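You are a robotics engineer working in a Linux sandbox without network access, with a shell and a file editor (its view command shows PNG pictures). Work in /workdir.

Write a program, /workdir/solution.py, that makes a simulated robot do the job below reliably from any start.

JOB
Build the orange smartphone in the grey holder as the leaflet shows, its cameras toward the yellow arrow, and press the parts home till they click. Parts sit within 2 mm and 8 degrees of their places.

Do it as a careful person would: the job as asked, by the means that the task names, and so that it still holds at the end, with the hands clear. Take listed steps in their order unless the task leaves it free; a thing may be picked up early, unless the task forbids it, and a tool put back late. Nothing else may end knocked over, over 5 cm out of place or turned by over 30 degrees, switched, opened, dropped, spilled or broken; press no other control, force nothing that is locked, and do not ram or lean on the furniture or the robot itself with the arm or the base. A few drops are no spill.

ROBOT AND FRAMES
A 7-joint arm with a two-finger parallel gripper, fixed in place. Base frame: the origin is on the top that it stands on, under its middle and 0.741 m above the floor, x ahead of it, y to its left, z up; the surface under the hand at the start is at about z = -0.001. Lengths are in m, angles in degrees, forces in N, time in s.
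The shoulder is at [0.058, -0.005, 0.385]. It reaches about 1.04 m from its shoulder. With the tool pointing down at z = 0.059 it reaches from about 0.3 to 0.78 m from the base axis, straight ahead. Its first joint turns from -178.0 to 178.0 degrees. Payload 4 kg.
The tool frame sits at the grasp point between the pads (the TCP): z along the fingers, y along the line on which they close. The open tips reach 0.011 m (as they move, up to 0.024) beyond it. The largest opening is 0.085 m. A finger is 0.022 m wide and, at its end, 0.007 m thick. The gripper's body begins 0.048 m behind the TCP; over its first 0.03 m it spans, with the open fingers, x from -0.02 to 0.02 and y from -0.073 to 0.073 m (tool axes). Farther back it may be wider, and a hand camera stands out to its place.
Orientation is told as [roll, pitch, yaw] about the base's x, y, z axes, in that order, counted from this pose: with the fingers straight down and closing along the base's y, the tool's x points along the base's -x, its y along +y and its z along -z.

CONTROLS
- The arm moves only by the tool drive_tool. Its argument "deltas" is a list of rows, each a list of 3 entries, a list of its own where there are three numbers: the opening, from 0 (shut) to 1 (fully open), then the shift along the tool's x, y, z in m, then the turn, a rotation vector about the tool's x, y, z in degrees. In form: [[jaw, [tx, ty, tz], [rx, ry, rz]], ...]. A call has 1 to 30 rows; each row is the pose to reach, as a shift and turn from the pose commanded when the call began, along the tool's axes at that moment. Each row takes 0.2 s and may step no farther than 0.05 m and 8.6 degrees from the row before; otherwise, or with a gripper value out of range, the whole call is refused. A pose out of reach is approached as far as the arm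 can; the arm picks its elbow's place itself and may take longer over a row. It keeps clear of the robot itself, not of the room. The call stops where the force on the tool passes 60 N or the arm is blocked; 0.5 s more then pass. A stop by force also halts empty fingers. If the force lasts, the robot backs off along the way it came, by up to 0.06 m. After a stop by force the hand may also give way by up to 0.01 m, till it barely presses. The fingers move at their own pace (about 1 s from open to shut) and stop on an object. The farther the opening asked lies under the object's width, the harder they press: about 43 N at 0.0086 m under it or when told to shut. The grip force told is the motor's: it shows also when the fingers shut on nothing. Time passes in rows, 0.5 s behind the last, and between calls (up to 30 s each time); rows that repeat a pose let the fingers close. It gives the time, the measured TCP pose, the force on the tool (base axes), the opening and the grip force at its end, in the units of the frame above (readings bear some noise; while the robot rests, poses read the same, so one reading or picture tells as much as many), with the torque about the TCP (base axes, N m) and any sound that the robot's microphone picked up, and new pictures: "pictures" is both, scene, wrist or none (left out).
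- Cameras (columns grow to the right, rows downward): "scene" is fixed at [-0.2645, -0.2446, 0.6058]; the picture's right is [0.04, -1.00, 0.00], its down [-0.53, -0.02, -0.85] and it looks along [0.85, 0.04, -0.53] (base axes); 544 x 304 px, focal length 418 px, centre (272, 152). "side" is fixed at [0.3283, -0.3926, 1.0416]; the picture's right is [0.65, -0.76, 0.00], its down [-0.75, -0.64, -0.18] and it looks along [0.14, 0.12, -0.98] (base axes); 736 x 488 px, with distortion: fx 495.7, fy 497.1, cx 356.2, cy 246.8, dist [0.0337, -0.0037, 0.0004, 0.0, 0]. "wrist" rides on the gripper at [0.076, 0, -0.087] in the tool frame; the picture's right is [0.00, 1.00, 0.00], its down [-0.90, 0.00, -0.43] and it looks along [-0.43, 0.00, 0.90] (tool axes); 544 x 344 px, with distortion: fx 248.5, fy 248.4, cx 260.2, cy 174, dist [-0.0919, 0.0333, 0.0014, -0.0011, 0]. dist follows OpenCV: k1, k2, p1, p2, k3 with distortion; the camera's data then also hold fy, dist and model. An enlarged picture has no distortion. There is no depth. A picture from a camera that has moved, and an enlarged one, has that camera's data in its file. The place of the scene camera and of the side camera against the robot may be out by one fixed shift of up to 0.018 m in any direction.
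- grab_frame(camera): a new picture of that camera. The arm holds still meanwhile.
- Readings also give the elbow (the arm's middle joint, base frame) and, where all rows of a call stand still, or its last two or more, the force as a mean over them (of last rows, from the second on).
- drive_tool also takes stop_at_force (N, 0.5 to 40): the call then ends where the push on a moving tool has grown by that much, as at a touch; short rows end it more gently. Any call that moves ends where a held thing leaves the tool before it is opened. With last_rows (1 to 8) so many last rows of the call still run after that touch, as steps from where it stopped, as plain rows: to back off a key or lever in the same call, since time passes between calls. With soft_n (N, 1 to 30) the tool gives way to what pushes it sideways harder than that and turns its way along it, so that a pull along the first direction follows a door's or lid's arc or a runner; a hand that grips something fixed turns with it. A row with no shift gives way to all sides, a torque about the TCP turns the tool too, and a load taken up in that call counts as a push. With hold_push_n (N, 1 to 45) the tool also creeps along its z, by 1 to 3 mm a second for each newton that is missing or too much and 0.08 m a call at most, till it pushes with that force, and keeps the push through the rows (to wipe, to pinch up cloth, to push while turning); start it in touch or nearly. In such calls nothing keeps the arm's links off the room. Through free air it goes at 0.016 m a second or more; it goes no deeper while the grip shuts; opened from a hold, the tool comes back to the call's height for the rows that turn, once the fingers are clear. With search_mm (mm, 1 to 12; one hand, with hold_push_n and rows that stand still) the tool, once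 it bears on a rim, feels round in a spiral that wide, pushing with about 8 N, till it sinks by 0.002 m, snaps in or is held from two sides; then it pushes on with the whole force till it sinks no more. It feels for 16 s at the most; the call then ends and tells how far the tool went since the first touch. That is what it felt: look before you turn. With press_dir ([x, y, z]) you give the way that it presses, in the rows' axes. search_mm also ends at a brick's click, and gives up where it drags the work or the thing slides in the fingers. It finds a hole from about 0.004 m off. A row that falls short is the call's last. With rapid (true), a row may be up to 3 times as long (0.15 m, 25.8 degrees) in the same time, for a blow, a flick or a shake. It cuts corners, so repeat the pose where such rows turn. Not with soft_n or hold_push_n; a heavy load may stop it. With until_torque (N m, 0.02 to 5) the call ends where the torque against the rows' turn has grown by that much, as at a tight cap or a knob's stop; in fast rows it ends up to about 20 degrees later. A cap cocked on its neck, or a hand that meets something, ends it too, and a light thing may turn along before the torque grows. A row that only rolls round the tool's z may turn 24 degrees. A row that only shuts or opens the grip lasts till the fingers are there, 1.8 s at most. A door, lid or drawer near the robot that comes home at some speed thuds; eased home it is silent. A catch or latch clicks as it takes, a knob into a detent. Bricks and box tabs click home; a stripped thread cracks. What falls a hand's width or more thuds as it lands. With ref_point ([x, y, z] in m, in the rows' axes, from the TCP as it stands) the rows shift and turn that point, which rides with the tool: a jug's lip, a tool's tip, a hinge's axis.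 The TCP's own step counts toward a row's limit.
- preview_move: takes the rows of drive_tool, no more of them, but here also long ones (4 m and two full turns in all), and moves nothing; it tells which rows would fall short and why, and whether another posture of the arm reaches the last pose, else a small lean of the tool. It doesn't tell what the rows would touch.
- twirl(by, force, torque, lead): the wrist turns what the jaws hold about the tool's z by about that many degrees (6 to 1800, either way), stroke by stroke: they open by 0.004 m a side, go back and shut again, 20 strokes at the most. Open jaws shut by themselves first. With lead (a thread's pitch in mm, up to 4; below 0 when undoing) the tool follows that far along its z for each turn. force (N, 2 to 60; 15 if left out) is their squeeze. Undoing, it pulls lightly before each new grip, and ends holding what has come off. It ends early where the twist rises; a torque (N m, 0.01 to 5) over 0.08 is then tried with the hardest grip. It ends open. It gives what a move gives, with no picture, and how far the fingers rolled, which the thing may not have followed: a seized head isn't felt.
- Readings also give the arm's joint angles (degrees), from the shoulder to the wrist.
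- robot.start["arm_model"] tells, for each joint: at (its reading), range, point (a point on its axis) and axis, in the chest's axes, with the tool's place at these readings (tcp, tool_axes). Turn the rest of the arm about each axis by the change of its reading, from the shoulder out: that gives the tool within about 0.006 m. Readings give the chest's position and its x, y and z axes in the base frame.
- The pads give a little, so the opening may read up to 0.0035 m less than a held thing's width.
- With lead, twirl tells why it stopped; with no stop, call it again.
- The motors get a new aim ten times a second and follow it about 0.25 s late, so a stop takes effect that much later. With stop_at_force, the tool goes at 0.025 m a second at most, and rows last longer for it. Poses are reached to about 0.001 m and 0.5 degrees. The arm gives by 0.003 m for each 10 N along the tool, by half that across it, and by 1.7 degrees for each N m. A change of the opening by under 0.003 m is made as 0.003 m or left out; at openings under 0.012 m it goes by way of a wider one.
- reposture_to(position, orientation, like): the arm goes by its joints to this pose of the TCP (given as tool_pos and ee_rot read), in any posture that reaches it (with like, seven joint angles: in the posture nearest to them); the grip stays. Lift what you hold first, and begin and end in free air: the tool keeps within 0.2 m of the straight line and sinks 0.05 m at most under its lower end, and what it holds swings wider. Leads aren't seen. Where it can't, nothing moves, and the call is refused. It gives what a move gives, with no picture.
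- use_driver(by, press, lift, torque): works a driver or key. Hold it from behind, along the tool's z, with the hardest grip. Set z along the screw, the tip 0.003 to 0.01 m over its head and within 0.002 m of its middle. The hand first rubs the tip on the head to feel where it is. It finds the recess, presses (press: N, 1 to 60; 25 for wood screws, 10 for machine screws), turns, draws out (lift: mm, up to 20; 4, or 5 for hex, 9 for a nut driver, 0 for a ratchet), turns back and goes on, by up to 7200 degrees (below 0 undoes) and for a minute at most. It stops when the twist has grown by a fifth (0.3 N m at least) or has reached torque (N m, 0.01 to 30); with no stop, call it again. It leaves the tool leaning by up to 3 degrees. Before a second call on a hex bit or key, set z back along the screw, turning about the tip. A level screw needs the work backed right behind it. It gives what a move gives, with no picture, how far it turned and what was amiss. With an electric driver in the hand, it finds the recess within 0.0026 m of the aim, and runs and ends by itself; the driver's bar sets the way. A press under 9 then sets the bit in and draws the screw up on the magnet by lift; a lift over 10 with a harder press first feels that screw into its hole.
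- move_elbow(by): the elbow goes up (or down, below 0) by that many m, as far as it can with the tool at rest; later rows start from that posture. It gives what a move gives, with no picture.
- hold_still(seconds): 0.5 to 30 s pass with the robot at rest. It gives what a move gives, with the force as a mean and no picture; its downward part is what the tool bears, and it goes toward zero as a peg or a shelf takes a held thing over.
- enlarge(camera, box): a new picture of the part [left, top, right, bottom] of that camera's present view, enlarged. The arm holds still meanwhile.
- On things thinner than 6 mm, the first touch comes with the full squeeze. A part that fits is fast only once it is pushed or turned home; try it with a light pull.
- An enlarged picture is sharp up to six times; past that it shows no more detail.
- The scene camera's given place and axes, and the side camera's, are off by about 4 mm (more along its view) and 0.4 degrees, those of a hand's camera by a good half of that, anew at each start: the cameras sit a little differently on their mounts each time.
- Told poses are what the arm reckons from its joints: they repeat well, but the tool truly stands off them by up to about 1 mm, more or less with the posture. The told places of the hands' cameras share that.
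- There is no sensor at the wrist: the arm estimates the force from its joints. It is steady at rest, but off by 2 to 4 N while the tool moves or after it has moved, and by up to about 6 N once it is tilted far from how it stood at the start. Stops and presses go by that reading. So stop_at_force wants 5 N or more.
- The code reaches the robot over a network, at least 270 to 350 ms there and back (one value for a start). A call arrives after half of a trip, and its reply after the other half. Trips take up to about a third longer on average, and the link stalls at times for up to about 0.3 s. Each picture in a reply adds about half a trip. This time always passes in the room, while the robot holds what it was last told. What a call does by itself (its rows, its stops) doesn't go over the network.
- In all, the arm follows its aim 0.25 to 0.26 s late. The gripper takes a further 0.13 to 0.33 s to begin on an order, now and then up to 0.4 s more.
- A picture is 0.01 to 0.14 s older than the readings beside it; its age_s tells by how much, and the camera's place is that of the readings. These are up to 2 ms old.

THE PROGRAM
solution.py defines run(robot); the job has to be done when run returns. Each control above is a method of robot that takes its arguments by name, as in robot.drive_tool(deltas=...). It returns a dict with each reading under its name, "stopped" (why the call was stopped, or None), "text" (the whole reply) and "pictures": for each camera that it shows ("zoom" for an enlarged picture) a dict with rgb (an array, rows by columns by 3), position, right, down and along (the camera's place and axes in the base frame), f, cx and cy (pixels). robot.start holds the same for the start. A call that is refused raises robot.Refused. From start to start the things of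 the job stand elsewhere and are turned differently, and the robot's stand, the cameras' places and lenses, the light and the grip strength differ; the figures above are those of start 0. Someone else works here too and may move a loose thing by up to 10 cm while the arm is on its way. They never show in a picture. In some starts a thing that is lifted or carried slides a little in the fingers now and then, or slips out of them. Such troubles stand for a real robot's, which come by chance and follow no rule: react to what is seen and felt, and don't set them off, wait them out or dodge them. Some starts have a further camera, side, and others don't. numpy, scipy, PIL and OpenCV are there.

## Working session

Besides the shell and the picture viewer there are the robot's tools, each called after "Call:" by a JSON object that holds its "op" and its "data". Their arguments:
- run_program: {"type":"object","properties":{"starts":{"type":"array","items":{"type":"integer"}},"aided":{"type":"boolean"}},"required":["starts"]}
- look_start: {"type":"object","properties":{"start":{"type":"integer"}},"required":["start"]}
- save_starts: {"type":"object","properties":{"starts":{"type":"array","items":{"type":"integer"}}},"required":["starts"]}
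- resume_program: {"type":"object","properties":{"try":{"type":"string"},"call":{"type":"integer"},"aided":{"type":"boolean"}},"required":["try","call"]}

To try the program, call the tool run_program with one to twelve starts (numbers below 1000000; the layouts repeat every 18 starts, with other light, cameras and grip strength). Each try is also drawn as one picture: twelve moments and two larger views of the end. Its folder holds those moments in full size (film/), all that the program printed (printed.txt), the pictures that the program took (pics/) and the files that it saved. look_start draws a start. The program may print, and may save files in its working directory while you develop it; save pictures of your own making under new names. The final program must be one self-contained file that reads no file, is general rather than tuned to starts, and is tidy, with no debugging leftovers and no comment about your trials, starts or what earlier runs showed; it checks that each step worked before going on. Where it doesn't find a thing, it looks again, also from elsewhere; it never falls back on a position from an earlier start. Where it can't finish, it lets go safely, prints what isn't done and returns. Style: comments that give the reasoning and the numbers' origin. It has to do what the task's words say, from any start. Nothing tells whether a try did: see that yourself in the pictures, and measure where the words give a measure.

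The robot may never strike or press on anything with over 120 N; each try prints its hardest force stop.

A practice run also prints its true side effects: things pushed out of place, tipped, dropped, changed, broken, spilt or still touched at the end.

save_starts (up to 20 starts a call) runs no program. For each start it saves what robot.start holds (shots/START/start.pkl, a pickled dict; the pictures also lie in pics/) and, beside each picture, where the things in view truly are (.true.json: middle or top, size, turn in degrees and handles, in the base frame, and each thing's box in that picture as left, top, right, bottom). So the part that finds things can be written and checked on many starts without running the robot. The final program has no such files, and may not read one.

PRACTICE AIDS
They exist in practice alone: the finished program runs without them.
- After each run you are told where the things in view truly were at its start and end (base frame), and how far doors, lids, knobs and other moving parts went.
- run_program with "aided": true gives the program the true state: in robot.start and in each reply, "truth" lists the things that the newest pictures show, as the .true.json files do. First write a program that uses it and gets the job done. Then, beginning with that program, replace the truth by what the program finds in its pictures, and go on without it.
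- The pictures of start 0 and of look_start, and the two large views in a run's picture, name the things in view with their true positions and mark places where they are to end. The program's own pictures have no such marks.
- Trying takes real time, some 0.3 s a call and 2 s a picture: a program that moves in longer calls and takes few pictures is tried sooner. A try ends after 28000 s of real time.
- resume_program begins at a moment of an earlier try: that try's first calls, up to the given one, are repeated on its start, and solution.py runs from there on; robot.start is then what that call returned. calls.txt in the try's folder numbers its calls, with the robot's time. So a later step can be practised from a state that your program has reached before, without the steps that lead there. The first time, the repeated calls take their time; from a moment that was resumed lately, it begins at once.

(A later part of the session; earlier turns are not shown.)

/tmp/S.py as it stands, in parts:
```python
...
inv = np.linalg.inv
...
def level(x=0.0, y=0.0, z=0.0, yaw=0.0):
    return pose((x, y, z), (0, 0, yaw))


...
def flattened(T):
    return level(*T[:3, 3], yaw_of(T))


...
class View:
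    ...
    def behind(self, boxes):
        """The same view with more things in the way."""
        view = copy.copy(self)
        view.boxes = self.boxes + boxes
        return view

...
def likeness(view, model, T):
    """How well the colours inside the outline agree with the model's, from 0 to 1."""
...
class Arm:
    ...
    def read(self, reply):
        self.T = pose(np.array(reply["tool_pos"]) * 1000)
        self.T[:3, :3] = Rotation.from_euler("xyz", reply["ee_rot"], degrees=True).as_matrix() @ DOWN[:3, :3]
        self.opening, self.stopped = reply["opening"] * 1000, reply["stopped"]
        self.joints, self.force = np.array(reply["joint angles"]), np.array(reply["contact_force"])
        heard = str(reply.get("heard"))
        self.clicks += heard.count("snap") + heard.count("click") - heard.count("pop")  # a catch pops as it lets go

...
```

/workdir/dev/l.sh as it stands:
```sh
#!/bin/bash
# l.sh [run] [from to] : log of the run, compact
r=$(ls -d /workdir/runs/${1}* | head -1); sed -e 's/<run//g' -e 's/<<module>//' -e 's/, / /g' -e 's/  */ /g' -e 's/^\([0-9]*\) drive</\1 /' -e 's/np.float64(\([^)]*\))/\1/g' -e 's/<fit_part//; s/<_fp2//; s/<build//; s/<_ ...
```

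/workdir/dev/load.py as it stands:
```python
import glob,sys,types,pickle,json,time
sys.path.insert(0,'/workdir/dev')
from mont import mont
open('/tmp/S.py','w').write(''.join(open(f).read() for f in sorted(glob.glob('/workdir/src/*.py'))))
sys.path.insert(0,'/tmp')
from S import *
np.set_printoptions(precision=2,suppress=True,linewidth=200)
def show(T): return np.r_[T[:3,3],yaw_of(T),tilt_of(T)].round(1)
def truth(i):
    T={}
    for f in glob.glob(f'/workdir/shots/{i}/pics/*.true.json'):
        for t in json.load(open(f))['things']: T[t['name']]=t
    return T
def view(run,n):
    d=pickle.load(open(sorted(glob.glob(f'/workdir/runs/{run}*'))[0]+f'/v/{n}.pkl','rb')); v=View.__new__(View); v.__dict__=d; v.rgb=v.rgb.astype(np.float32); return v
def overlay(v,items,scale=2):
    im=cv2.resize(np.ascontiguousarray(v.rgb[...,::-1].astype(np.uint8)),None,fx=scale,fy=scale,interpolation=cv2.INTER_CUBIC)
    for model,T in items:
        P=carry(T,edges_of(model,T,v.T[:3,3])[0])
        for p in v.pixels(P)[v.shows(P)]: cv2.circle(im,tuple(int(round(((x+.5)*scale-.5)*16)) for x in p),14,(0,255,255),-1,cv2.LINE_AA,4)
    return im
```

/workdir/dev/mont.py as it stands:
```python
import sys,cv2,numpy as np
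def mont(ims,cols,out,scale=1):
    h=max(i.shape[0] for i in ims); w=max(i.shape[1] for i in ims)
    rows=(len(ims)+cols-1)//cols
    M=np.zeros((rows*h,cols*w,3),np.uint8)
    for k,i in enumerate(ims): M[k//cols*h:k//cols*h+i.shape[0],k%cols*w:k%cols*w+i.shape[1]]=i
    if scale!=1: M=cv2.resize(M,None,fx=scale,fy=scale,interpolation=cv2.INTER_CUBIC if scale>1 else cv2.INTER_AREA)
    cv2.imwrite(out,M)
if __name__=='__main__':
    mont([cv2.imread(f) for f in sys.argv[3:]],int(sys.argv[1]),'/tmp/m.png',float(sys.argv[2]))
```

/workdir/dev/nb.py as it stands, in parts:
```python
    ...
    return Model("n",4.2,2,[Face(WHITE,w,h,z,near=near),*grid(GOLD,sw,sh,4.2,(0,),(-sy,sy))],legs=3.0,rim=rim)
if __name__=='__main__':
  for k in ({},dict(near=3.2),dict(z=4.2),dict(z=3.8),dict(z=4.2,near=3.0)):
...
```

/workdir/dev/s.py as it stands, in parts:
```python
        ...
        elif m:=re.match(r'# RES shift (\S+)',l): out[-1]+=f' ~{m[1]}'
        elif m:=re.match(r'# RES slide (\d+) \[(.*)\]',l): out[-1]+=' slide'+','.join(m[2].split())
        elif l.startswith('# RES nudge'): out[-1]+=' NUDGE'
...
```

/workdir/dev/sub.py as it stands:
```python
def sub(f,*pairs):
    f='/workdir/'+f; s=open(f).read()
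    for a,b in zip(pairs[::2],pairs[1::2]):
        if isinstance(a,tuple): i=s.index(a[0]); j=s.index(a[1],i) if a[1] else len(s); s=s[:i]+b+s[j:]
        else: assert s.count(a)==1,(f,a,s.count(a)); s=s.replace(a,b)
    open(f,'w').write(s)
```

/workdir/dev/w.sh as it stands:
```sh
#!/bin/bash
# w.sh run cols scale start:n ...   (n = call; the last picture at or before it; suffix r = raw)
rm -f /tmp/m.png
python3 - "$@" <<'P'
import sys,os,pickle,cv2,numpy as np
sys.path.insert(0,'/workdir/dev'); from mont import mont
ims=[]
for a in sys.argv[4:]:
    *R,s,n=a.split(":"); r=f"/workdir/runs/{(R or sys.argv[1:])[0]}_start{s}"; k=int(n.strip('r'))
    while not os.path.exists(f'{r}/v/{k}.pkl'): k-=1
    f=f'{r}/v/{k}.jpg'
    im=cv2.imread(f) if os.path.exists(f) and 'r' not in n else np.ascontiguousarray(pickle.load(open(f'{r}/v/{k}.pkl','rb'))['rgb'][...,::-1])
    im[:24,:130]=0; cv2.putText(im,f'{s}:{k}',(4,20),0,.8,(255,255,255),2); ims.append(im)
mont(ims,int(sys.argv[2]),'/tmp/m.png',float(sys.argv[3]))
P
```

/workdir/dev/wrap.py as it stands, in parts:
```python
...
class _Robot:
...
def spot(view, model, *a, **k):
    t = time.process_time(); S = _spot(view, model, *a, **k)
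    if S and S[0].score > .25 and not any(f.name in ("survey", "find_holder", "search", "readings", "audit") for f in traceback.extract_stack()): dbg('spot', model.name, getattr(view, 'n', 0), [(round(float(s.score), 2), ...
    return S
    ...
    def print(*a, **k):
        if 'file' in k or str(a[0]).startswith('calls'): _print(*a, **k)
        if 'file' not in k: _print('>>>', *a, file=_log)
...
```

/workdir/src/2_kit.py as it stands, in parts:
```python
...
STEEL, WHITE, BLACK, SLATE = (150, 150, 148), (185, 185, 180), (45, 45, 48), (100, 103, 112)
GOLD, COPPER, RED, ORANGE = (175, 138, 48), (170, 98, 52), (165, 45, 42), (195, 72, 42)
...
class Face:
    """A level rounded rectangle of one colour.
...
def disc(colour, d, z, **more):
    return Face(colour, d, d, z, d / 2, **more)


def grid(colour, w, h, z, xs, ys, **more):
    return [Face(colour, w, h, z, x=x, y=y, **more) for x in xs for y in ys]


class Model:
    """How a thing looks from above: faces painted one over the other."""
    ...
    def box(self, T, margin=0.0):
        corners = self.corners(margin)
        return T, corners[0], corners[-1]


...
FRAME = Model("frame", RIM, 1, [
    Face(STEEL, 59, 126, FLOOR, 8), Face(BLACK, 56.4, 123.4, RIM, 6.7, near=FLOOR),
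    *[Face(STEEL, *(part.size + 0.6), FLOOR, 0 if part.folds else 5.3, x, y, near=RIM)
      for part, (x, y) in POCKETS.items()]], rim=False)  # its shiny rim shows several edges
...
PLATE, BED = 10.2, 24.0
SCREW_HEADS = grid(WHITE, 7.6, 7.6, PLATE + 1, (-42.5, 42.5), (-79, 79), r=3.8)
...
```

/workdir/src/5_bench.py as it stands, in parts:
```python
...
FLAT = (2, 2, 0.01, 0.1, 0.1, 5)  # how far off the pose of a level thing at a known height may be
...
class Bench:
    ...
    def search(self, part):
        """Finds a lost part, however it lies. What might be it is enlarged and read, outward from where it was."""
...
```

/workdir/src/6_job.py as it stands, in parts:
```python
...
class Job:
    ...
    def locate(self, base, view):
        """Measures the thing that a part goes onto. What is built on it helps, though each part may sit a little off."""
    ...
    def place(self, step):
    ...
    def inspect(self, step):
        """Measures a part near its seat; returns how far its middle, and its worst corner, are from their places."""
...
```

```bash
cd /workdir && python3 - <<'EOF'
exec(open('dev/sub.py').read())
sub('dev/s.py',"""out[-1]+=' slide'+','.join(m[2].split())""","""v=float(m[2].split()[2]); out[-1]+=f' slide{v}'*(v>.5 and 'slide' not in out[-1])""")
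EOF
python3 dev/s.py 060_start34 | tail -12 | cut -c1-330; dev/l.sh 060_start38 452 484 | grep -v '# spot' | cut -c1-150
```

```text
638 narrow br: (y-90 s-3 L12) ~0.8 [.4 .2 8] z-0.2 NUDGE [.0 .2 1] z-0.1 snap@24
693 orange co: SWING S@705 SWING S@716 SWING S@726 (y90 s22 L35 aside'tip35')
742 orange co: (y90 s22) tilt4@744 (y90 s22 aside'tip-0')
756 orange co: (y90 aside'tip-0') tilt4@758 (y90 aside'tip-0')
769 orange co: (y90) tilt4@771 (y90 aside'tip-0')
782 orange co: (y90) tilt4@784 (y90 aside'tip-0')
796 orange co: (y90) tilt4@798 (y90 aside'tip-0')
810 orange co: (y90) tilt4@812 (y90 aside'tip-0')
823 orange co: (y90) tilt4@825 (y90 aside'tip-0')
838 orange co: (y90) tilt4@840 (y90 aside'tip-0')
852 orange co: (y90) tilt4@854 (y90 aside'tip-0')
866 orange co: !ies') !calls 866 real 1814 cpu 123
452 follow<travel<travel<place 26 t 915.0 [599.2 158.7 62.6] [0.3 0.7 -101.2] F [0.7 2.2 -0.1] o 49.9 40.3 [4 60 -21 81 26 43 43] 
453 follow<move<travel<travel 4 t 916.6 [599.4 158.5 46.9] [0.0 0.6 -100.8] F [0.8 0.7 1.6] o 49.9 40.5 [5 62 -21 81 27 42 44] 
454 look<place<attempt {box: [159 138 368 270]}
 # RES hold 454 [-0.26 -0.93 0.05] [ 0.66 -0.18 0.58] o 49.9
 # fit locate frame [454] [606.05 190.28 14.96 169.6 0.0] d [-0.48 0.27 0.0 0.03 0.0]
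455 jog<place 9 t 920.4 [599.6 158.1 40.1] [0.1 0.6 -100.8] F [1.2 0.9 1.0] o 49.9 39.8 
456 look<place<attempt {box: [154 141 374 281]}
 # RES hold 456 [-0.25 -0.9 0.05] [ 0.6 -0.15 0.6 ] o 49.9
 # fit locate frame [456] [606.2 190.73 14.96 169.65 0.0] d [-0.07 -0.47 0.0 0.05 0.0]
457 jog<place 9 t 924.0 [600.5 159.5 40.2] [0.1 0.6 -100.8] F [-0.1 1.6 -0.6] o 49.9 40.3 
458 jog<settle<place 9 t 926.7 [600.3 158.7 40.7] [0.1 0.6 -100.8] F [0.5 0.6 -0.9] o 49.9 40.2 
459 jog<settle<place 6 t 928.8 [600.2 158.5 39.8] [0.0 0.6 -100.8] F [-0.2 -0.4 -0.1] o 49.9 40.8 
460 look<place<attempt {box: [152 141 373 281]}
 # RES hold 460 [-0.26 -0.92 0.05] [ 0.59 -0.17 0.6 ] o 49.9
 # fit locate frame [460] [606.34 190.77 14.96 169.66 0.0] d [-0.13 -0.07 0.0 0.02 0.0]
461 jog<place 9 t 932.5 [600.3 158.5 39.7] [0.1 0.6 -100.8] F [-1.0 -0.8 -0.4] o 49.9 40.4 
462 look<place<attempt {box: [152 141 373 281]}
 # RES hold 462 [-0.26 -0.92 0.05] [ 0.57 -0.19 0.57] o 49.9
 # fit locate frame [462] [606.35 190.98 14.96 169.59 0.0] d [0.03 -0.2 0.0 -0.08 0.0]
463 jog<place 9 t 936.2 [600.2 159.3 39.6] [0.0 0.5 -100.8] F [-1.2 -0.9 -0.5] o 49.9 40.5 
464 jog<settle<place 9 t 938.9 [600.1 159.0 39.6] [0.0 0.6 -100.8] F [-0.1 1.5 0.3] o 49.9 40.6 
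465 jog<settle<place 6 t 941.0 [600.0 158.8 40.1] [0.1 0.6 -100.8] F [0.5 -0.3 0.4] o 49.9 40.4 
466 look<place<attempt {box: [153 141 374 281]}
 # RES hold 466 [-0.27 -0.9 0.05] [ 0.59 -0.14 0.6 ] o 49.9
 # fit locate frame [466] [606.26 190.79 14.96 169.55 0.0] d [0.06 0.2 0.0 -0.04 0.0]
467 grip<let_go<place 1 t 943.6 [600.0 158.8 40.0] [0.1 0.6 -100.8] F [0.5 -0.4 0.5] o 54.3 0.0 
468 let_go<place 5 t 945.4 [599.5 159.0 52.0] [0.1 0.6 -100.8] F [1.6 0.0 -1.9] o 54.3 0.1 
469 follow<travel<travel<look_down_on 7 t 947.7 [592.0 115.6 77.1] [-0.2 -0.1 -100.8] F [2.2 0.4 -0.6] o 0.0 39.8 [0 57 -22 85 27 43 47] 
470 look<look_down_on<inspect<g<seat_part {box: [190 64 336 157]}
 # fit locate frame [470] [605.77 190.51 14.96 169.8 0.0] d [0.43 0.37 0.0 0.26 0.0]
 # RES inspect 470 main board [0.4 -0.07 1.41 -0.02 0.0]
471 follow<travel<travel<feel 7 t 951.1 [600.1 159.4 63.2] [0.2 0.1 -100.3] F [0.4 -0.7 0.2] o 0.0 39.2 [5 60 -21 81 26 44 44] 
472 follow<move<travel<travel 4 t 952.8 [601.0 159.7 49.6] [0.2 0.1 -100.3] F [-0.1 -0.6 -1.9] o 0.0 39.2 [5 62 -20 80 27 43 44] 
473 touch<feel<g<put_finger_on 15 {stop_at_force: 6.0} t 955.6 [600.9 159.6 44.9] [0.2 0.1 -100.3] F [1.3 -1.5 1.6] o 0.0 39.0 row 9y 
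 # RES feel 473 z 21.36 off -0.00
474 press<seat_part 2 t 956.9 [601.5 159.7 44.5] [0.3 0.1 -100.3] F [0.1 -2.0 6.1] o 0.0 38.8 
475 press<seat_part 2 t 958.2 [601.6 159.6 44.4] [0.5 0.2 -100.3] F [0.3 -1.3 10.4] o 0.0 39.2 
476 press<seat_part 2 t 959.5 [601.8 159.5 44.3] [0.5 0.2 -100.2] F [-1.6 -1.8 15.6] o 0.0 38.9 
477 press<seat_part 2 t 960.8 [601.9 159.6 44.2] [0.7 0.3 -100.2] F [-1.5 -2.1 19.9] o 0.0 38.4 
478 press<seat_part 2 t 962.2 [601.9 159.6 44.1] [0.9 0.4 -100.2] F [-1.5 -2.3 22.9] o 0.0 39.4 
479 press<seat_part 2 t 963.5 [601.5 159.3 43.5] [0.9 0.4 -100.3] F [-2.4 -2.5 28.0] o 0.0 39.2 {heard: snap}
480 press<seat_part 2 t 964.8 [601.4 159.3 43.4] [1.1 0.4 -100.3] F [-2.0 -2.6 31.4] o 0.0 38.4 
481 press<seat_part 7 t 967.0 [601.0 159.8 52.1] [0.0 0.0 -99.8] F [2.0 -0.5 -0.2] o 0.0 38.8 
482 follow<travel<travel<look_down_on 7 t 969.3 [597.7 146.2 118.9] [0.0 0.0 -99.8] F [-0.1 1.5 0.9] o 0.0 39.2 [3 54 -23 81 25 49 47] 
483 look<look_down_on<audit {box: [118 0 410 184]}
 # fit locate frame [483] [605.78 190.21 14.96 169.78 0.0] d [-0.06 0.29 0.0 -0.03 0.0]
484 look<audit<attempt {box: [188 135 279 192]}
>>> the headphone jack has left its seat
```

```bash
cd /workdir && dev/w.sh 060 3 1 38:466r 38:470r 38:483r 38:611r 38:648r 34:758; dev/l.sh 060_start34 742 758 | grep '#' | cut -c1-170
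```

```text
 # RES ====== orange cover call 742 real 1614
 # RES plan orange cover 0 [613.05 70.01 -5.69 22.19 0.42] (w 59 yaw 90 shift 22.0 lean 0 foot 0 turn 0 doubts 0)
 # readings 744 [(0.91 0 [612.82 70.3 -7.94 21.68 3.89]) (0.91 0 [612.83 70.3 -7.94 21.68 3.9])]
 # RES examine 744 0 [612.82 70.3 -7.94 21.68 3.89]
 # RES plan orange cover 0 [612.82 70.3 -7.94 21.68 3.89] (w 59 yaw 90 shift 22.0 lean 0 foot 0 turn tip-0 doubts 0)
 # RES ====== orange cover call 756 real 1637
 # RES plan orange cover 0 [599.09 85.42 -5.69 24.18 0.54] (w 59 yaw 90 shift 0.0 lean 0 foot 0 turn tip-0 doubts 0)
 # readings 758 [(0.94 0 [599.33 86.12 -8.04 23.69 3.86]) (0.94 0 [599.33 86.12 -8.04 23.69 3.87])]
 # RES examine 758 0 [599.33 86.12 -8.04 23.69 3.86]
 # RES plan orange cover 0 [599.33 86.12 -8.04 23.69 3.86] (w 59 yaw 90 shift 0.0 lean 0 foot 0 turn tip-0 doubts 0)
```

View /tmp/m.png

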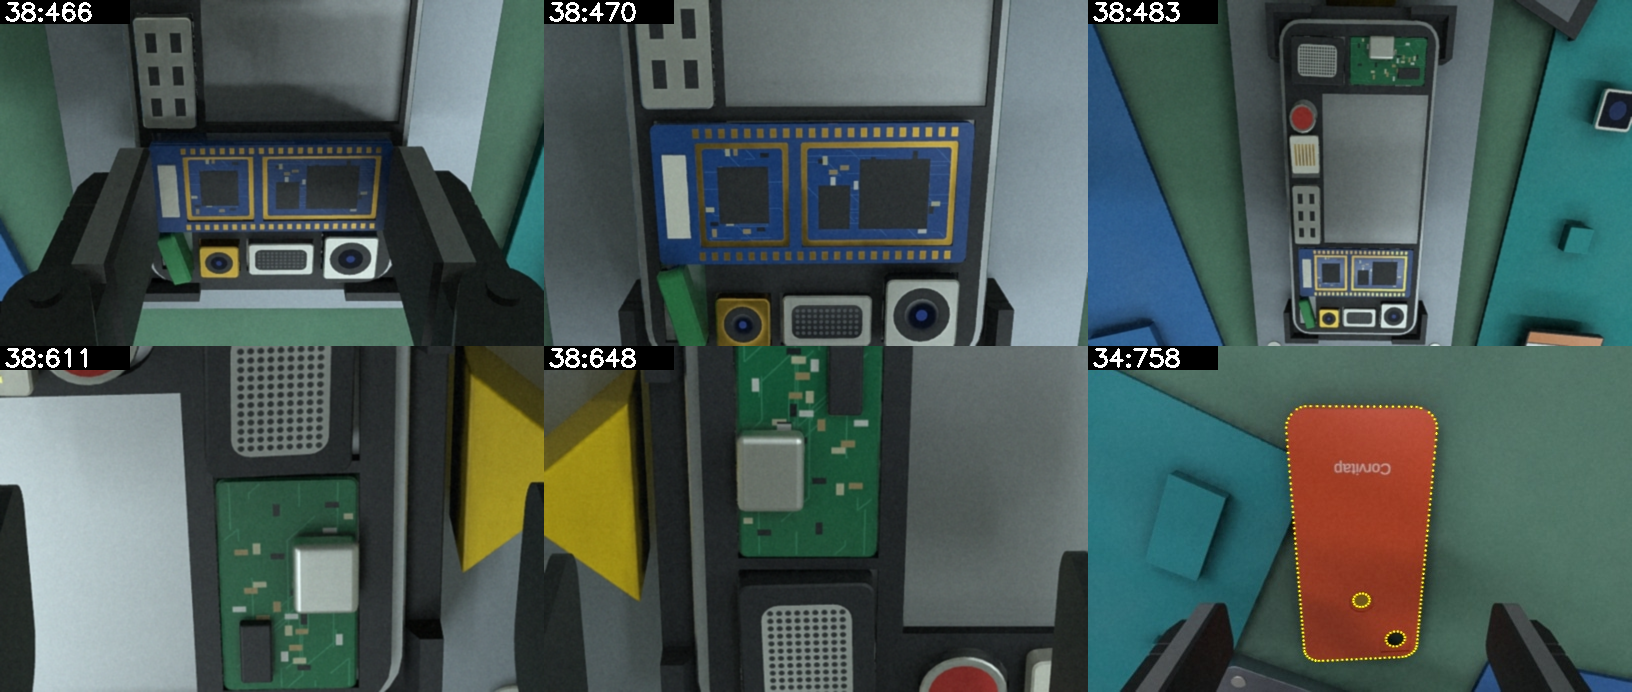

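```bash
cd /workdir && dev/l.sh 060_start38 0 32 | grep -E 'holder|look|grab' | cut -c1-170; dev/w.sh 060 3 1 38:3r 38:25r 38:439r 38:454r 38:456r 38:460r
```

```text
1 suggestions<find_holder<prepare<_prep2<attempt<<genexpr> {}
2 follow<travel<oversee<find_holder 14 t 6.6 [610.7 190.2 309.7] [0.0 0.1 -70.7] F [0.3 -1.1 0.9] o 0.0 39.2 [12 43 -15 63 10 76 84] 
3 look<oversee<find_holder<prepare<_prep2 {box: [0 0 544 344]}
4 look<tiles<survey<g<prepare {box: [98 0 419 202]}
5 look<survey<g<prepare<_prep2 {box: [82 78 249 184]}
7 look<prepare<_prep2<attempt<<genexpr> {box: [208 187 315 255]}
8 look<examine<g<prepare<_prep2 {box: [138 84 400 250]}
13 look<examine<g<prepare<_prep2 {box: [111 87 427 287]}
18 look<prepare<_prep2<attempt<<genexpr> {box: [0 0 544 344]}
 # spot holder 18 [(0.79 [605.87 190.23 -8.93 169.49 0.08]) (0.35 [602.67 173.13 -8.94 169.6 0.05])] 0.1s
20 look<oversee<tiles<survey {box: [0 0 544 344]}
21 look<tiles<survey<g<prepare {box: [167 41 355 160]}
22 look<survey<g<prepare<_prep2 {box: [269 44 382 116]}
23 look<survey<g<prepare<_prep2 {box: [179 113 270 170]}
24 look<survey<g<prepare<_prep2 {box: [189 118 279 176]}
25 look<survey<g<prepare<_prep2 {box: [265 121 356 178]}
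26 look<tiles<survey<g<prepare {box: [282 0 494 133]}
27 look<survey<g<prepare<_prep2 {box: [337 47 435 109]}
28 look<survey<g<prepare<_prep2 {box: [286 93 376 150]}
29 look<tiles<survey<g<prepare {box: [63 77 232 184]}
30 look<survey<g<prepare<_prep2 {box: [113 107 212 169]}
31 look<survey<g<prepare<_prep2 {box: [124 80 219 141]}
32 look<survey<g<prepare<_prep2 {box: [49 116 140 173]}
```

```bash
cd /workdir && dev/w.sh 060 3 1 38:3r 38:18r 38:438r 38:454r 38:456r 38:460r
```

```text
(no output)
```

View /tmp/m.png

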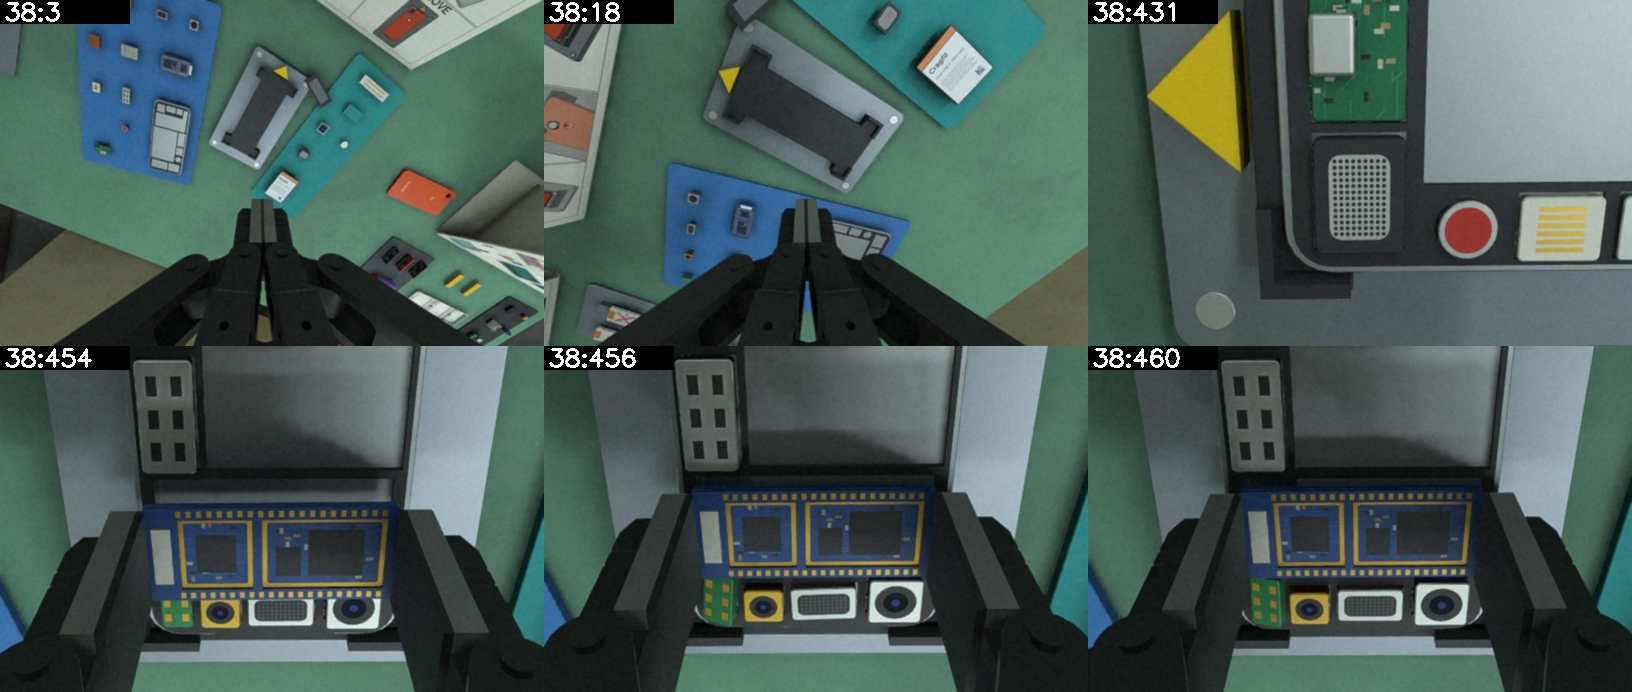

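```bash
cd /workdir/dev && cat > rel.py <<'EOF'
import sys,glob,re,numpy as np,collections
R=collections.defaultdict(list)
seat={'large shield':4.2,'small shield':4.2,'wide bracket':3.8,'narrow bracket':3.8,'fingerprint sensor':6.8,'camera glass':6.8,'frame':24}
for r in sorted(sum([glob.glob(f'/workdir/runs/{a}*') for a in sys.argv[1:]],[])):
    L=re.sub(r'np.float64\(([^)]*)\)',r'\1',open(r+'/log.txt').read().replace('<_look2',''))
    for seg in L.split('RES ====== ')[1:]:
        name=seg.split(' call')[0]
        ms=list(re.finditer(r"look<place.*\n.*spot ([a-z ]*) (\d+) \[\(([\d.]+), '(\[[^\]]*\])",seg)); ins=re.findall(r'RES inspect .*(\[.*\])',seg)
        b=re.search(r'fit locate .*?\] (\[.*?\])',seg)
        if ms and ins and b: R[name].append((eval(ms[-1][4])[2]-eval(b[1])[2]-seat.get(name,2.4),*np.array(eval(ins[0]))[[0,1,3]],'RES nudge' in seg))
for n,v in R.items():
    v=np.array(v); print('%-10s'%n[:10],len(v),'h',np.percentile(v[:,0],[0,25,50,75,100]).round(1),'rms',np.sqrt((v[:,1:4]**2).mean(0)).round(1),'mean',v[:,1:4].mean(0).round(1),'nudged at h',v[v[:,4]>0,0].round(1))
EOF
python3 rel.py 040 045 060
```

```text
frame      36 h [6.  6.2 6.4 6.5 6.8] rms [0.5 1.1 0.1] mean [ 0.1 -0.2 -0. ] nudged at h [6.5 6.5 6.3 6.4 6.4]
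headphone  38 h [1.7 1.9 2.1 2.3 6.2] rms [0.2 0.2 1. ] mean [0.1 0.1 0. ] nudged at h [4.2]
earpiece   34 h [2.  2.5 2.7 2.9 3.2] rms [0.1 0.2 0.7] mean [ 0.  -0.  -0.2] nudged at h []
front came 34 h [3.2 3.4 3.5 3.8 4. ] rms [0.3 0.1 1.1] mean [0.1 0.  0.2] nudged at h []
rear camer 34 h [2.9 3.4 3.6 3.7 3.9] rms [0.3 0.1 1.3] mean [-0.2  0.  -0.2] nudged at h []
vibration  34 h [2.2 2.5 2.7 2.9 3.1] rms [0.2 0.2 0.2] mean [ 0.1  0.1 -0. ] nudged at h []
memory car 34 h [1.9 2.8 3.  3.3 3.5] rms [0.2 0.3 0.6] mean [ 0.1 -0.   0.1] nudged at h [3.  3.2]
sim reader 34 h [2.3 2.7 3.  3.1 3.4] rms [0.1 0.2 0.5] mean [ 0.  -0.1  0. ] nudged at h []
loudspeake 34 h [1.6 2.  3.5 3.9 4.5] rms [0.3 0.2 0.4] mean [ 0.2 -0.   0.2] nudged at h []
charging p 33 h [3.3 3.6 3.8 4.  6.6] rms [0.2 0.7 1. ] mean [-0.  -0.2 -0.5] nudged at h [3.8]
main board 33 h [3.4 5.2 5.3 5.6 6.2] rms [0.3 0.2 0.8] mean [ 0.1  0.  -0. ] nudged at h [4.3 5.3]
large shie 32 h [0.9 1.1 1.3 1.4 1.5] rms [0.3 0.2 0.6] mean [-0.1 -0.  -0.1] nudged at h []
small shie 32 h [0.9 1.1 1.3 1.4 1.9] rms [0.3 0.2 2.6] mean [0.3 0.1 0.3] nudged at h [1.4 1.2 1.4]
battery    32 h [4.2 4.4 4.5 4.6 4.8] rms [0.2 0.3 0.4] mean [ 0.   0.2 -0.1] nudged at h [4.7 4.7 4.3 4.2 4.6]
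wide brack 31 h [3.3 3.9 4.8 5.1 5.3] rms [0.2 0.3 0.7] mean [-0.   0.1  0.1] nudged at h [4.8]
narrow bra 34 h [3.2 3.7 4.7 5.  5.3] rms [0.3 0.5 1.8] mean [0.  0.2 0.6] nudged at h [3.8 3.8 3.4 3.4 5.1 4.9 4.5 4.8 5.3]
orange cov 27 h [7.  7.2 7.3 7.5 9.5] rms [0.3 0.4 0.3] mean [-0.   0.1 -0. ] nudged at h [7.2 7.4 7.2]
fingerprin 27 h [3.3 3.5 3.6 3.8 4.9] rms [0.3 0.3 0.3] mean [ 0.1 -0.1  0.1] nudged at h [3.5]
camera gla 27 h [3.3 3.4 3.5 3.7 5. ] rms [0.2 0.3 1.6] mean [-0.  -0.1 -0.3] nudged at h [3.5]
```

```bash
cd /workdir && for r in 040 045 060; do python3 dev/s.py $r | grep ' frame:' | sed 's/.*frame: //; s/ z.*//' | tr '\n' ' '; echo; done; dev/l.sh 060_start41 96 135 | grep -v '# spot' | cut -c1-140 | grep -v '^[0-9]* look' | head -48
```

```text
(y90) [-.2 .0 -0] (y-90) [-.4 .1 0] (y90) [.4 .6 -0] (y-90) [-.5 .1 -0] (y-90) [.3 .4 0] (y-90) [.9 -.2 -0] (y-90) [.6 -2.5 -0] (y-90) (y-90) [.3 -1.6 -0] (y90) [-.4 1.3 -0] (y-90) [.6 .9 -0] (y90) [-.3 -1.1 0] (y90) [-.7 .1 0] 
(y90) [1.1 1.2 -0] (y-90) [.3 .3 0] (y90) [-.2 .1 -0] (y-90) [.8 -1.6 0] (y-90) [.7 .1 -0] (y90) [.4 -.9 -0] (y-90) [-.3 -.9 0] (y90) [.4 .3 -0] (y90) [-.9 .2 0] (y-90) !frame does not sit in fingers (y-90) !fingers missed frame (y-90 s22 d1) !fingers missed frame (y90 s22) !fingers missed frame (y-90 s22 d1) (y90 s22) !fingers missed frame (y-90 s22) !arm stopped in row 1: held thing left tool; comman (y-90) (y-90 s22) !fingers missed frame (y90 s22) !fingers missed frame !ies') !calls 230 real 574 cpu 66 (y90) [-.2 -.0 -0] (y90) [-.2 .3 0] 
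(y90) [-.4 .2 -0] (y-90) [-.3 -.9 -0] (y-90) [.5 .5 -0] (y90) [-.3 .1 0] (y-90) [.4 -.0 1] (y-90) [-.6 -2.0 0] (y90) [-.3 .1 0] (y-90) [.5 -3.4 -0] (y-90) [.3 .1 0] (y-90) [.4 2.0 0] (y90) [-.2 .3 0] (y-90) [.8 -1.7 -0] (y-90) (y-90) !arm stopped in row 10: held thing left tool; comma (y90 s22) [.8 .5 -0] 
96 grip<pick 1 t 162.2 [406.7 134.8 25.8] [-0.1 0.1 147.1] F [-0.7 0.2 1.2] o 61.1 0.1 
97 grip<pick 1 t 163.8 [406.6 134.8 26.0] [0.0 0.1 147.1] F [-1.0 0.2 1.6] o 58.9 38.4 
 # RES hold 98 [ 0.21 -0.7 0.22] [-0.18 0.32 -0.05] o 58.9
 # RES slide 98 [-0.7 0. 0. ]
99 pick<attempt 9 t 166.9 [406.7 134.7 70.0] [0.0 0.1 147.1] F [0.4 0.1 -0.1] o 58.9 38.4 
100 follow<travel<travel<place 11 t 169.9 [367.5 -23.8 69.4] [0.4 0.2 137.4] F [1.2 0.6 0.6] o 58.9 37.5 [-4 43 0 133 4 4 -42] 
101 follow<move<travel<travel 4 t 171.6 [368.0 -24.3 53.0] [0.4 0.1 137.4] F [-0.4 -0.4 0.3] o 58.9 38.2 [-4 46 0 133 4 1 -42] 
 # RES hold 102 [ 0.19 -0.67 0.21] [-0.19 0.39 -0.03] o 58.9
 # fit locate holder [102] [366.11 -23.9 -2.03 -132.75 0.0] d [0.73 -0.72 0.0 0.01 0.0]
103 jog<place 9 t 174.7 [366.5 -23.7 45.1] [0.4 0.2 137.4] F [-0.6 0.4 0.6] o 58.9 38.2 
104 jog<settle<place 9 t 177.3 [366.6 -24.6 46.1] [0.4 0.1 137.4] F [1.0 0.6 0.7] o 58.9 37.4 
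105 jog<settle<place 9 t 179.9 [366.7 -23.9 45.0] [0.4 0.1 137.4] F [-0.1 0.1 1.0] o 58.9 37.9 
106 jog<settle<place 6 t 181.9 [366.7 -23.9 45.2] [0.4 0.1 137.4] F [-0.1 0.8 0.0] o 58.9 38.2 
 # RES hold 107 [ 0.24 -0.69 0.21] [-0.22 0.28 -0.01] o 58.9
 # fit locate holder [107] [366.85 -24.12 -2.03 -132.67 0.0] d [-0.34 0.7 0.0 0.08 0.0]
108 jog<place 9 t 185.1 [367.4 -24.3 45.8] [0.4 0.1 137.4] F [-1.0 0.2 -0.8] o 58.9 37.5 
 # RES hold 109 [ 0.19 -0.71 0.21] [-0.2 0.23 -0.02] o 58.9
 # fit locate holder [109] [366.75 -23.76 -2.03 -132.68 0.0] d [-0.2 -0.33 0.0 -0.01 0.0]
110 jog<place 9 t 188.2 [367.2 -24.2 46.0] [0.4 0.1 137.4] F [-0.1 -0.2 -0.3] o 58.9 37.8 
111 jog<settle<place 6 t 190.2 [367.0 -24.3 44.8] [0.4 0.2 137.4] F [-0.3 -0.3 0.1] o 58.9 37.8 
112 jog<settle<place 9 t 192.8 [367.2 -24.2 45.2] [0.4 0.1 137.4] F [0.3 0.3 0.0] o 58.9 37.8 
 # RES hold 113 [ 0.24 -0.7 0.21] [-0.21 0.25 -0. ] o 58.9
 # fit locate holder [113] [366.49 -23.69 -2.03 -132.74 0.0] d [0.13 -0.23 0.0 -0.05 0.0]
114 jog<place 9 t 196.0 [367.9 -23.6 45.4] [0.4 0.1 137.4] F [-1.0 1.3 0.4] o 58.9 38.0 
115 jog<settle<place 9 t 198.6 [366.9 -23.7 45.8] [0.4 0.1 137.4] F [-0.5 0.3 0.3] o 58.9 37.7 
 # RES hold 116 [ 0.23 -0.75 0.21] [-0.23 0.23 -0.01] o 58.9
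 # fit locate holder [116] [366.81 -24.09 -2.03 -132.65 0.0] d [0.08 0.5 0.0 0.09 0.0]
117 jog<place 9 t 201.7 [367.7 -24.2 45.8] [0.4 0.2 137.4] F [1.6 0.7 0.3] o 58.9 38.4 
 # RES hold 118 [ 0.21 -0.75 0.21] [-0.24 0.26 -0. ] o 58.9
 # fit locate holder [118] [366.19 -23.84 -2.03 -132.83 0.0] d [0.23 -0.62 0.0 -0.18 0.0]
119 jog<place 9 t 204.9 [367.4 -24.3 46.0] [-0.1 0.1 136.8] F [1.4 -0.4 0.1] o 58.9 38.0 
120 jog<settle<place 9 t 207.5 [366.6 -24.8 44.9] [0.2 0.1 137.1] F [0.6 0.7 -1.2] o 58.9 37.5 
121 jog<settle<place 9 t 210.1 [367.0 -23.8 45.6] [0.2 0.1 137.1] F [1.5 -0.2 -0.8] o 58.9 38.4 
 # RES hold 122 [ 0.24 -0.73 0.21] [-0.2 0.19 0.01] o 58.9
 # fit locate holder [122] [366.48 -23.88 -2.03 -132.81 0.0] d [-0.17 0.23 0.0 0.02 0.0]
123 jog<place 9 t 213.2 [366.8 -24.2 45.5] [0.2 0.1 137.1] F [-0.1 -0.1 -0.6] o 58.9 38.5 
124 jog<settle<place 9 t 215.8 [367.4 -24.5 45.7] [0.2 0.1 137.1] F [0.5 0.0 0.8] o 58.9 37.9 
125 jog<settle<place 9 t 218.5 [367.3 -24.0 45.5] [0.2 0.1 137.1] F [0.4 -0.7 0.9] o 58.9 38.0 
 # RES hold 126 [ 0.21 -0.76 0.21] [-0.24 0.22 0. ] o 58.9
 # fit locate holder [126] [366.18 -23.58 -2.03 -132.93 0.0] d [-0.01 -0.42 0.0 -0.12 0.0]
127 jog<place 9 t 221.6 [367.2 -24.0 45.3] [0.2 0.1 137.1] F [0.1 -0.6 0.4] o 58.9 37.9 
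128 jog<settle<place 9 t 224.2 [367.1 -24.2 45.3] [0.2 0.1 137.1] F [1.1 -0.3 0.2] o 58.9 37.9 
 # RES hold 129 [ 0.22 -0.75 0.21] [-0.24 0.25 0.01] o 58.9
 # fit locate holder [129] [365.33 -21.64 -2.03 -132.64 0.0] d [-0.84 -1.95 0.0 0.29 0.0]
130 jog<place 9 t 227.4 [365.4 -21.1 45.6] [0.2 0.2 137.5] F [0.1 0.8 -0.2] o 58.9 38.4 
131 jog<settle<place 9 t 230.0 [366.2 -22.0 45.4] [0.2 0.2 137.5] F [-0.3 -0.3 -0.3] o 58.9 37.8 
 # RES hold 132 [ 0.24 -0.78 0.21] [-0.25 0.2 0.02] o 58.9
 # fit locate holder [132] [364.43 -21.13 -2.03 -132.59 0.0] d [0.24 -1.0 0.0 0.05 0.0]
```

```bash
cd /workdir && dev/l.sh 060_start41 0 152 | grep -E 'spot holder|RES inspect|locate holder \[1[345]' | cut -c1-120;  dev/l.sh 060_start8 0 240 | grep -E 'spot holder|RES inspect|locate holder' | cut -c1-90 | sed 's/# fit locate holder//; s/ d \[.*//' | tr '\n' ' '; dev/w.sh 060 3 1 41:102 41:129 41:138 8:150 8:165 43:105
```

```text
 # spot holder 23 [(0.75 [367.13 -23.85 -2.03 -132.77 0.08]) (0.18 [355.66 -37.75 -2.04 -133.92 0.06])] 0.1s
 # fit locate holder [132] [364.43 -21.13 -2.03 -132.59 0.0] d [0.24 -1.0 0.0 0.05 0.0]
 # fit locate holder [139] [367.17 -23.16 -2.03 -132.56 0.0] d [-0.36 3.39 0.0 0.02 0.0]
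 # RES inspect 139 frame [0.5 -3.38 0.5 -0.14 0.0]
 # fit locate holder [146] [367.47 -22.84 -2.03 -132.74 0.0] d [-0.44 0.01 0.0 -0.18 0.0]
 # RES inspect 146 frame [0.41 0.35 0.49 0.0 0.0]
 # spot holder 26 [(0.71 [575.88 286.15 -6.13 2.7 0.06]) (0.24 [576.64 267.72 -6.14 2.67 0   [142] [576.02 285.08 -6.13 3.01 0.0]   [146] [575.55 285.8 -6.13 2.82 0.0]   [149] [575.78 286.96 -6.13 2.58 0.0]   [151] [575.54 286.9 -6.13 2.58 0.0]   [156] [574.81 287.93 -6.13 2.8 0.0]  # RES inspect 156 frame [0.76 -1.7 0.5 -0.12 0.0]   [163] [574.54 287.88 -6.13 2.76 0.0]  # RES inspect 163 frame [0.93 -1.68 0.49 -0.04 0.0]   [171] [574.62 288.17 -6.13 2.76 0.0]  # RES inspect 171 frame [0.13 -2.04 0.49 0.03 0.0]   [218] [576.43 287.36 -6.13 2.72 0.0]   [224] [575.53 284.81 -6.13 2.63 0.0]   [227] [575.57 284.65 -6.13 2.7 0.0]   [232] [575.38 284.36 -6.13 2.74 0.0]  # RES inspect 232 frame [0.84 0.47 0.49 -0.04 0.0] 
```

View /tmp/m.png

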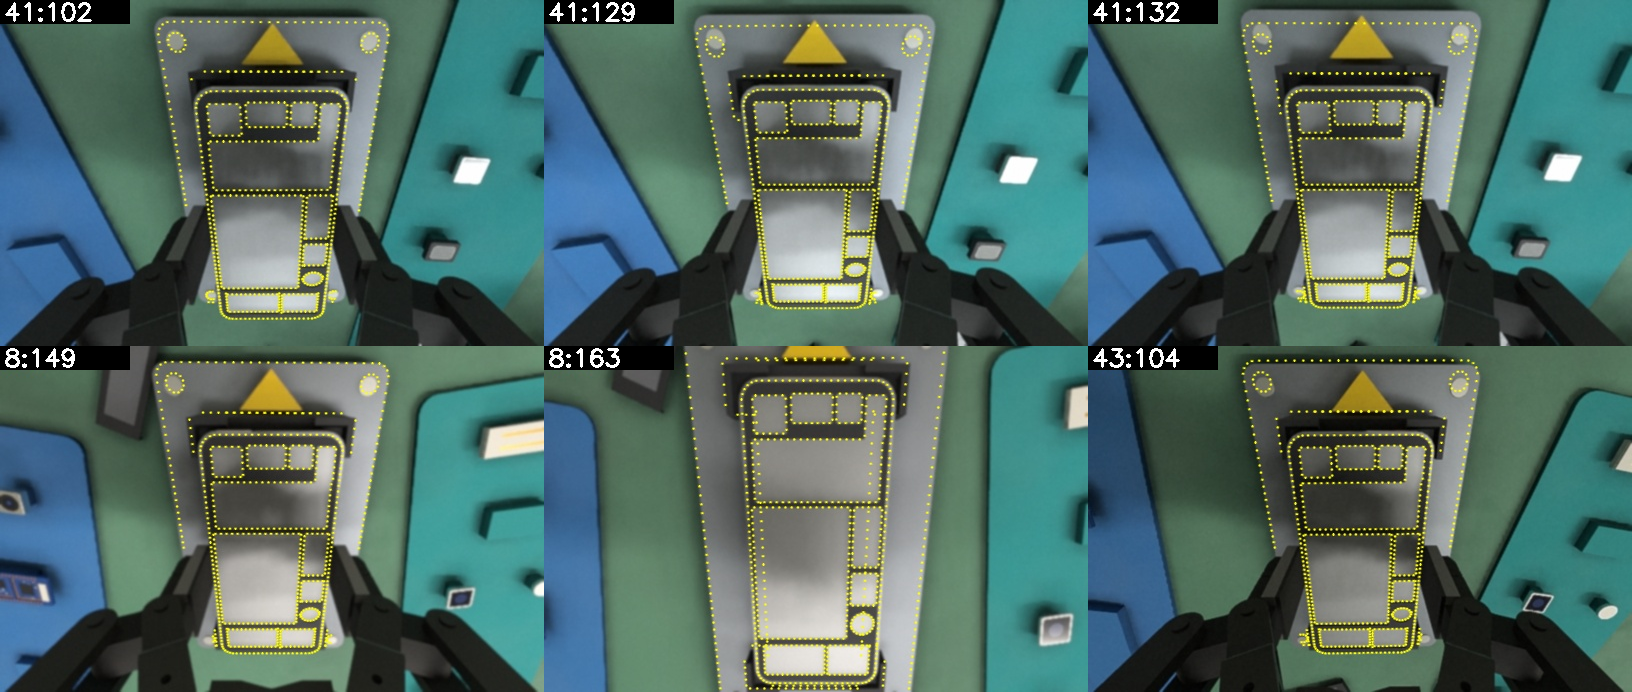

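```bash
cd /workdir/dev && cat > ho.py <<'EOF'
from load import *
import re,S
def mk(bed=True,bars=True,z=BED+3,near=PLATE):
    return Model("holder", BED, 1, [Face(SLATE, 101, 174, PLATE, 6, near=0), Face(BLACK, 45, 134, BED, near=PLATE,exact=bed),
    *grid(BLACK, 67, 16, z, (0,), (-59, 59), near=near,exact=bars), *SCREW_HEADS, disc(GOLD, 13, BED, y=75, exact=False)])
ARROW=Model('arrow',0,0,[disc(GOLD,10,0)])
D=[]
for r in sorted(sum([glob.glob(f'/workdir/runs/{a}*') for a in ('039','040','045','060')],[])):
    L=re.sub(r'np.float64\(([^)]*)\)',r'\1',open(r+'/log.txt').read().replace('<_look2','')); n=r.split('/')[-1]
    m=re.search(r"spot holder (\d+) \[\(([\d.]+), '(\[[^\]]*\])",L); T=level(*eval(m[3])[:4])
    f=re.findall(r"\n(\d+) look<oversee<find_holder",L)[-1]
    P=[(int(x[1]),level(*eval(x[2])[:4])) for x in re.finditer(r"look<place.*\n.*spot frame (\d+) \[\([\d.]+, '(\[[^\]]*\])",L)]
    I=[(int(x[1]),level(*eval(x[2])[:4])) for x in re.finditer(r"look<look_down_on<inspect.*\n.*spot frame (\d+) \[\([\d.]+, '(\[[^\]]*\])",L)]
    F=[level(*eval(x)[:4]) for x in re.findall(r"fit locate frame \[\d+\] (\[.*?\])",L)]
    D.append((n,view(n,f),view(n,m[1]),T,P,I,F))
if __name__=='__main__':
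  A=np.array([[sorted(likeness(v,ARROW,T@level(0,s*75,BED)) for s in (1,-1)) for v in (vf,vp)] for n,vf,vp,T,*_ in D])
  print('arrow: wrong end max',A[...,0].max(0),'right end min',A[...,1].min(0))
  for k in ({},dict(bars=False),dict(bars=False,bed=False),dict(z=BED,near=BED-3)):
    M=mk(**k); R=[];W=[];Fr=[];sc=[];In=[]
    for n,vf,vp,T,P,I,F in D:
        s=spot(vp,M,T,20,10,FLAT)[0]; T=flattened(s.T); sc.append((s.score,spot(vf,M,T,20,10,(5,5,10,.1,.1,5))[0].score))
        def loc(c,Tf,T):
            J=types.SimpleNamespace(at={M:T},built=[]); old=S.HOLDER; S.HOLDER=M
            Job.locate(J,M,view(n,c).behind([FRAME.box(Tf,1)])); S.HOLDER=old; return J.at[M]
        Q=[];C=T
        for c,Tf in P[:5]: C=loc(c,Tf,C); Q.append(show(inv(T)@C)[[0,1,3]])
        if Q and F: R.append(Q[-1]); W.append(np.ptp(Q,axis=0)); In.append(show(inv(C)@loc(*I[0],C))[[0,1,3]]); Fr.append(np.median([show(inv(C)@f)[:2] for f in F],0))
    print(k,'score min',np.min(sc,0),'close-wide rms',np.sqrt(np.mean(np.square(R),0)),'max',np.abs(R).max(0),'ptp',np.mean(W,0),np.max(W,0),'inspect rms',np.sqrt(np.mean(np.square(In),0)),np.abs(In).max(0),'frame rms',np.sqrt(np.mean(np.square(Fr),0)))
EOF
python3 ho.py
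```

```text
arrow: wrong end max [0.28 0.28] right end min [0.69 0.48]
{} score min [0.62 0.79] close-wide rms [0.88 0.83 0.13] max [2.4 2.2 0.3] ptp [0.53 0.55 0.18] [1.4 3.  0.5] inspect rms [0.37 0.59 0.13] [1.1 1.6 0.3] frame rms [0.68 0.79]
{'bars': False} score min [0.6  0.79] close-wide rms [0.62 0.92 0.2 ] max [2.2 3.1 0.7] ptp [0.36 0.5  0.18] [1.  3.1 0.6] inspect rms [0.61 0.54 0.2 ] [1.3 1.5 0.7] frame rms [0.45 0.88]
{'bars': False, 'bed': False} score min [0.68 0.78] close-wide rms [0.75 0.78 0.17] max [2.5 2.1 0.7] ptp [0.41 0.38 0.13] [1.8 1.9 0.9] inspect rms [0.52 0.55 0.17] [0.9 1.6 0.8] frame rms [0.45 0.61]
{'z': 24.0, 'near': 21.0} score min [0.55 0.78] close-wide rms [0.78 0.86 0.22] max [2.  2.7 0.6] ptp [0.52 0.49 0.24] [1.9 2.4 0.6] inspect rms [0.57 0.73 0.22] [1.5 1.9 0.6] frame rms [0.78 0.85]
```

```bash
cd /workdir/dev && cat > ho2.py <<'EOF'
from ho import *
for k in ({},dict(bars=False),dict(bars=False,bed=False)):
    M=mk(**k); Fr=[];Rg=[]
    for n,vf,vp,T,P,I,F in D:
        T=flattened(spot(vp,M,T,20,10,FLAT)[0].T)
        if F: d=np.array([(inv(T)@f)[:2,3] for f in F]); Fr.append(np.median(d,0)); Rg.append(np.percentile(d,97,axis=0)-np.percentile(d,3,axis=0))
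    print(k,'frame-wide mean',np.mean(Fr,0),'rms',np.sqrt(np.mean(np.square(Fr),0)),'max',np.abs(Fr).max(0),'range of frame med',np.median(Rg,0),'max',np.max(Rg,0))
EOF
python3 ho2.py
```

```text
{} frame-wide mean [-0.   -0.05] rms [0.53 0.41] max [1.36 0.84] range of frame med [1.27 1.14] max [2.72 2.08]
{'bars': False} frame-wide mean [0.01 0.09] rms [0.53 0.44] max [1.36 0.94] range of frame med [1.27 1.14] max [2.72 2.09]
{'bars': False, 'bed': False} frame-wide mean [-0.1  -0.03] rms [0.56 0.44] max [1.54 0.96] range of frame med [1.27 1.14] max [2.72 2.09]
```

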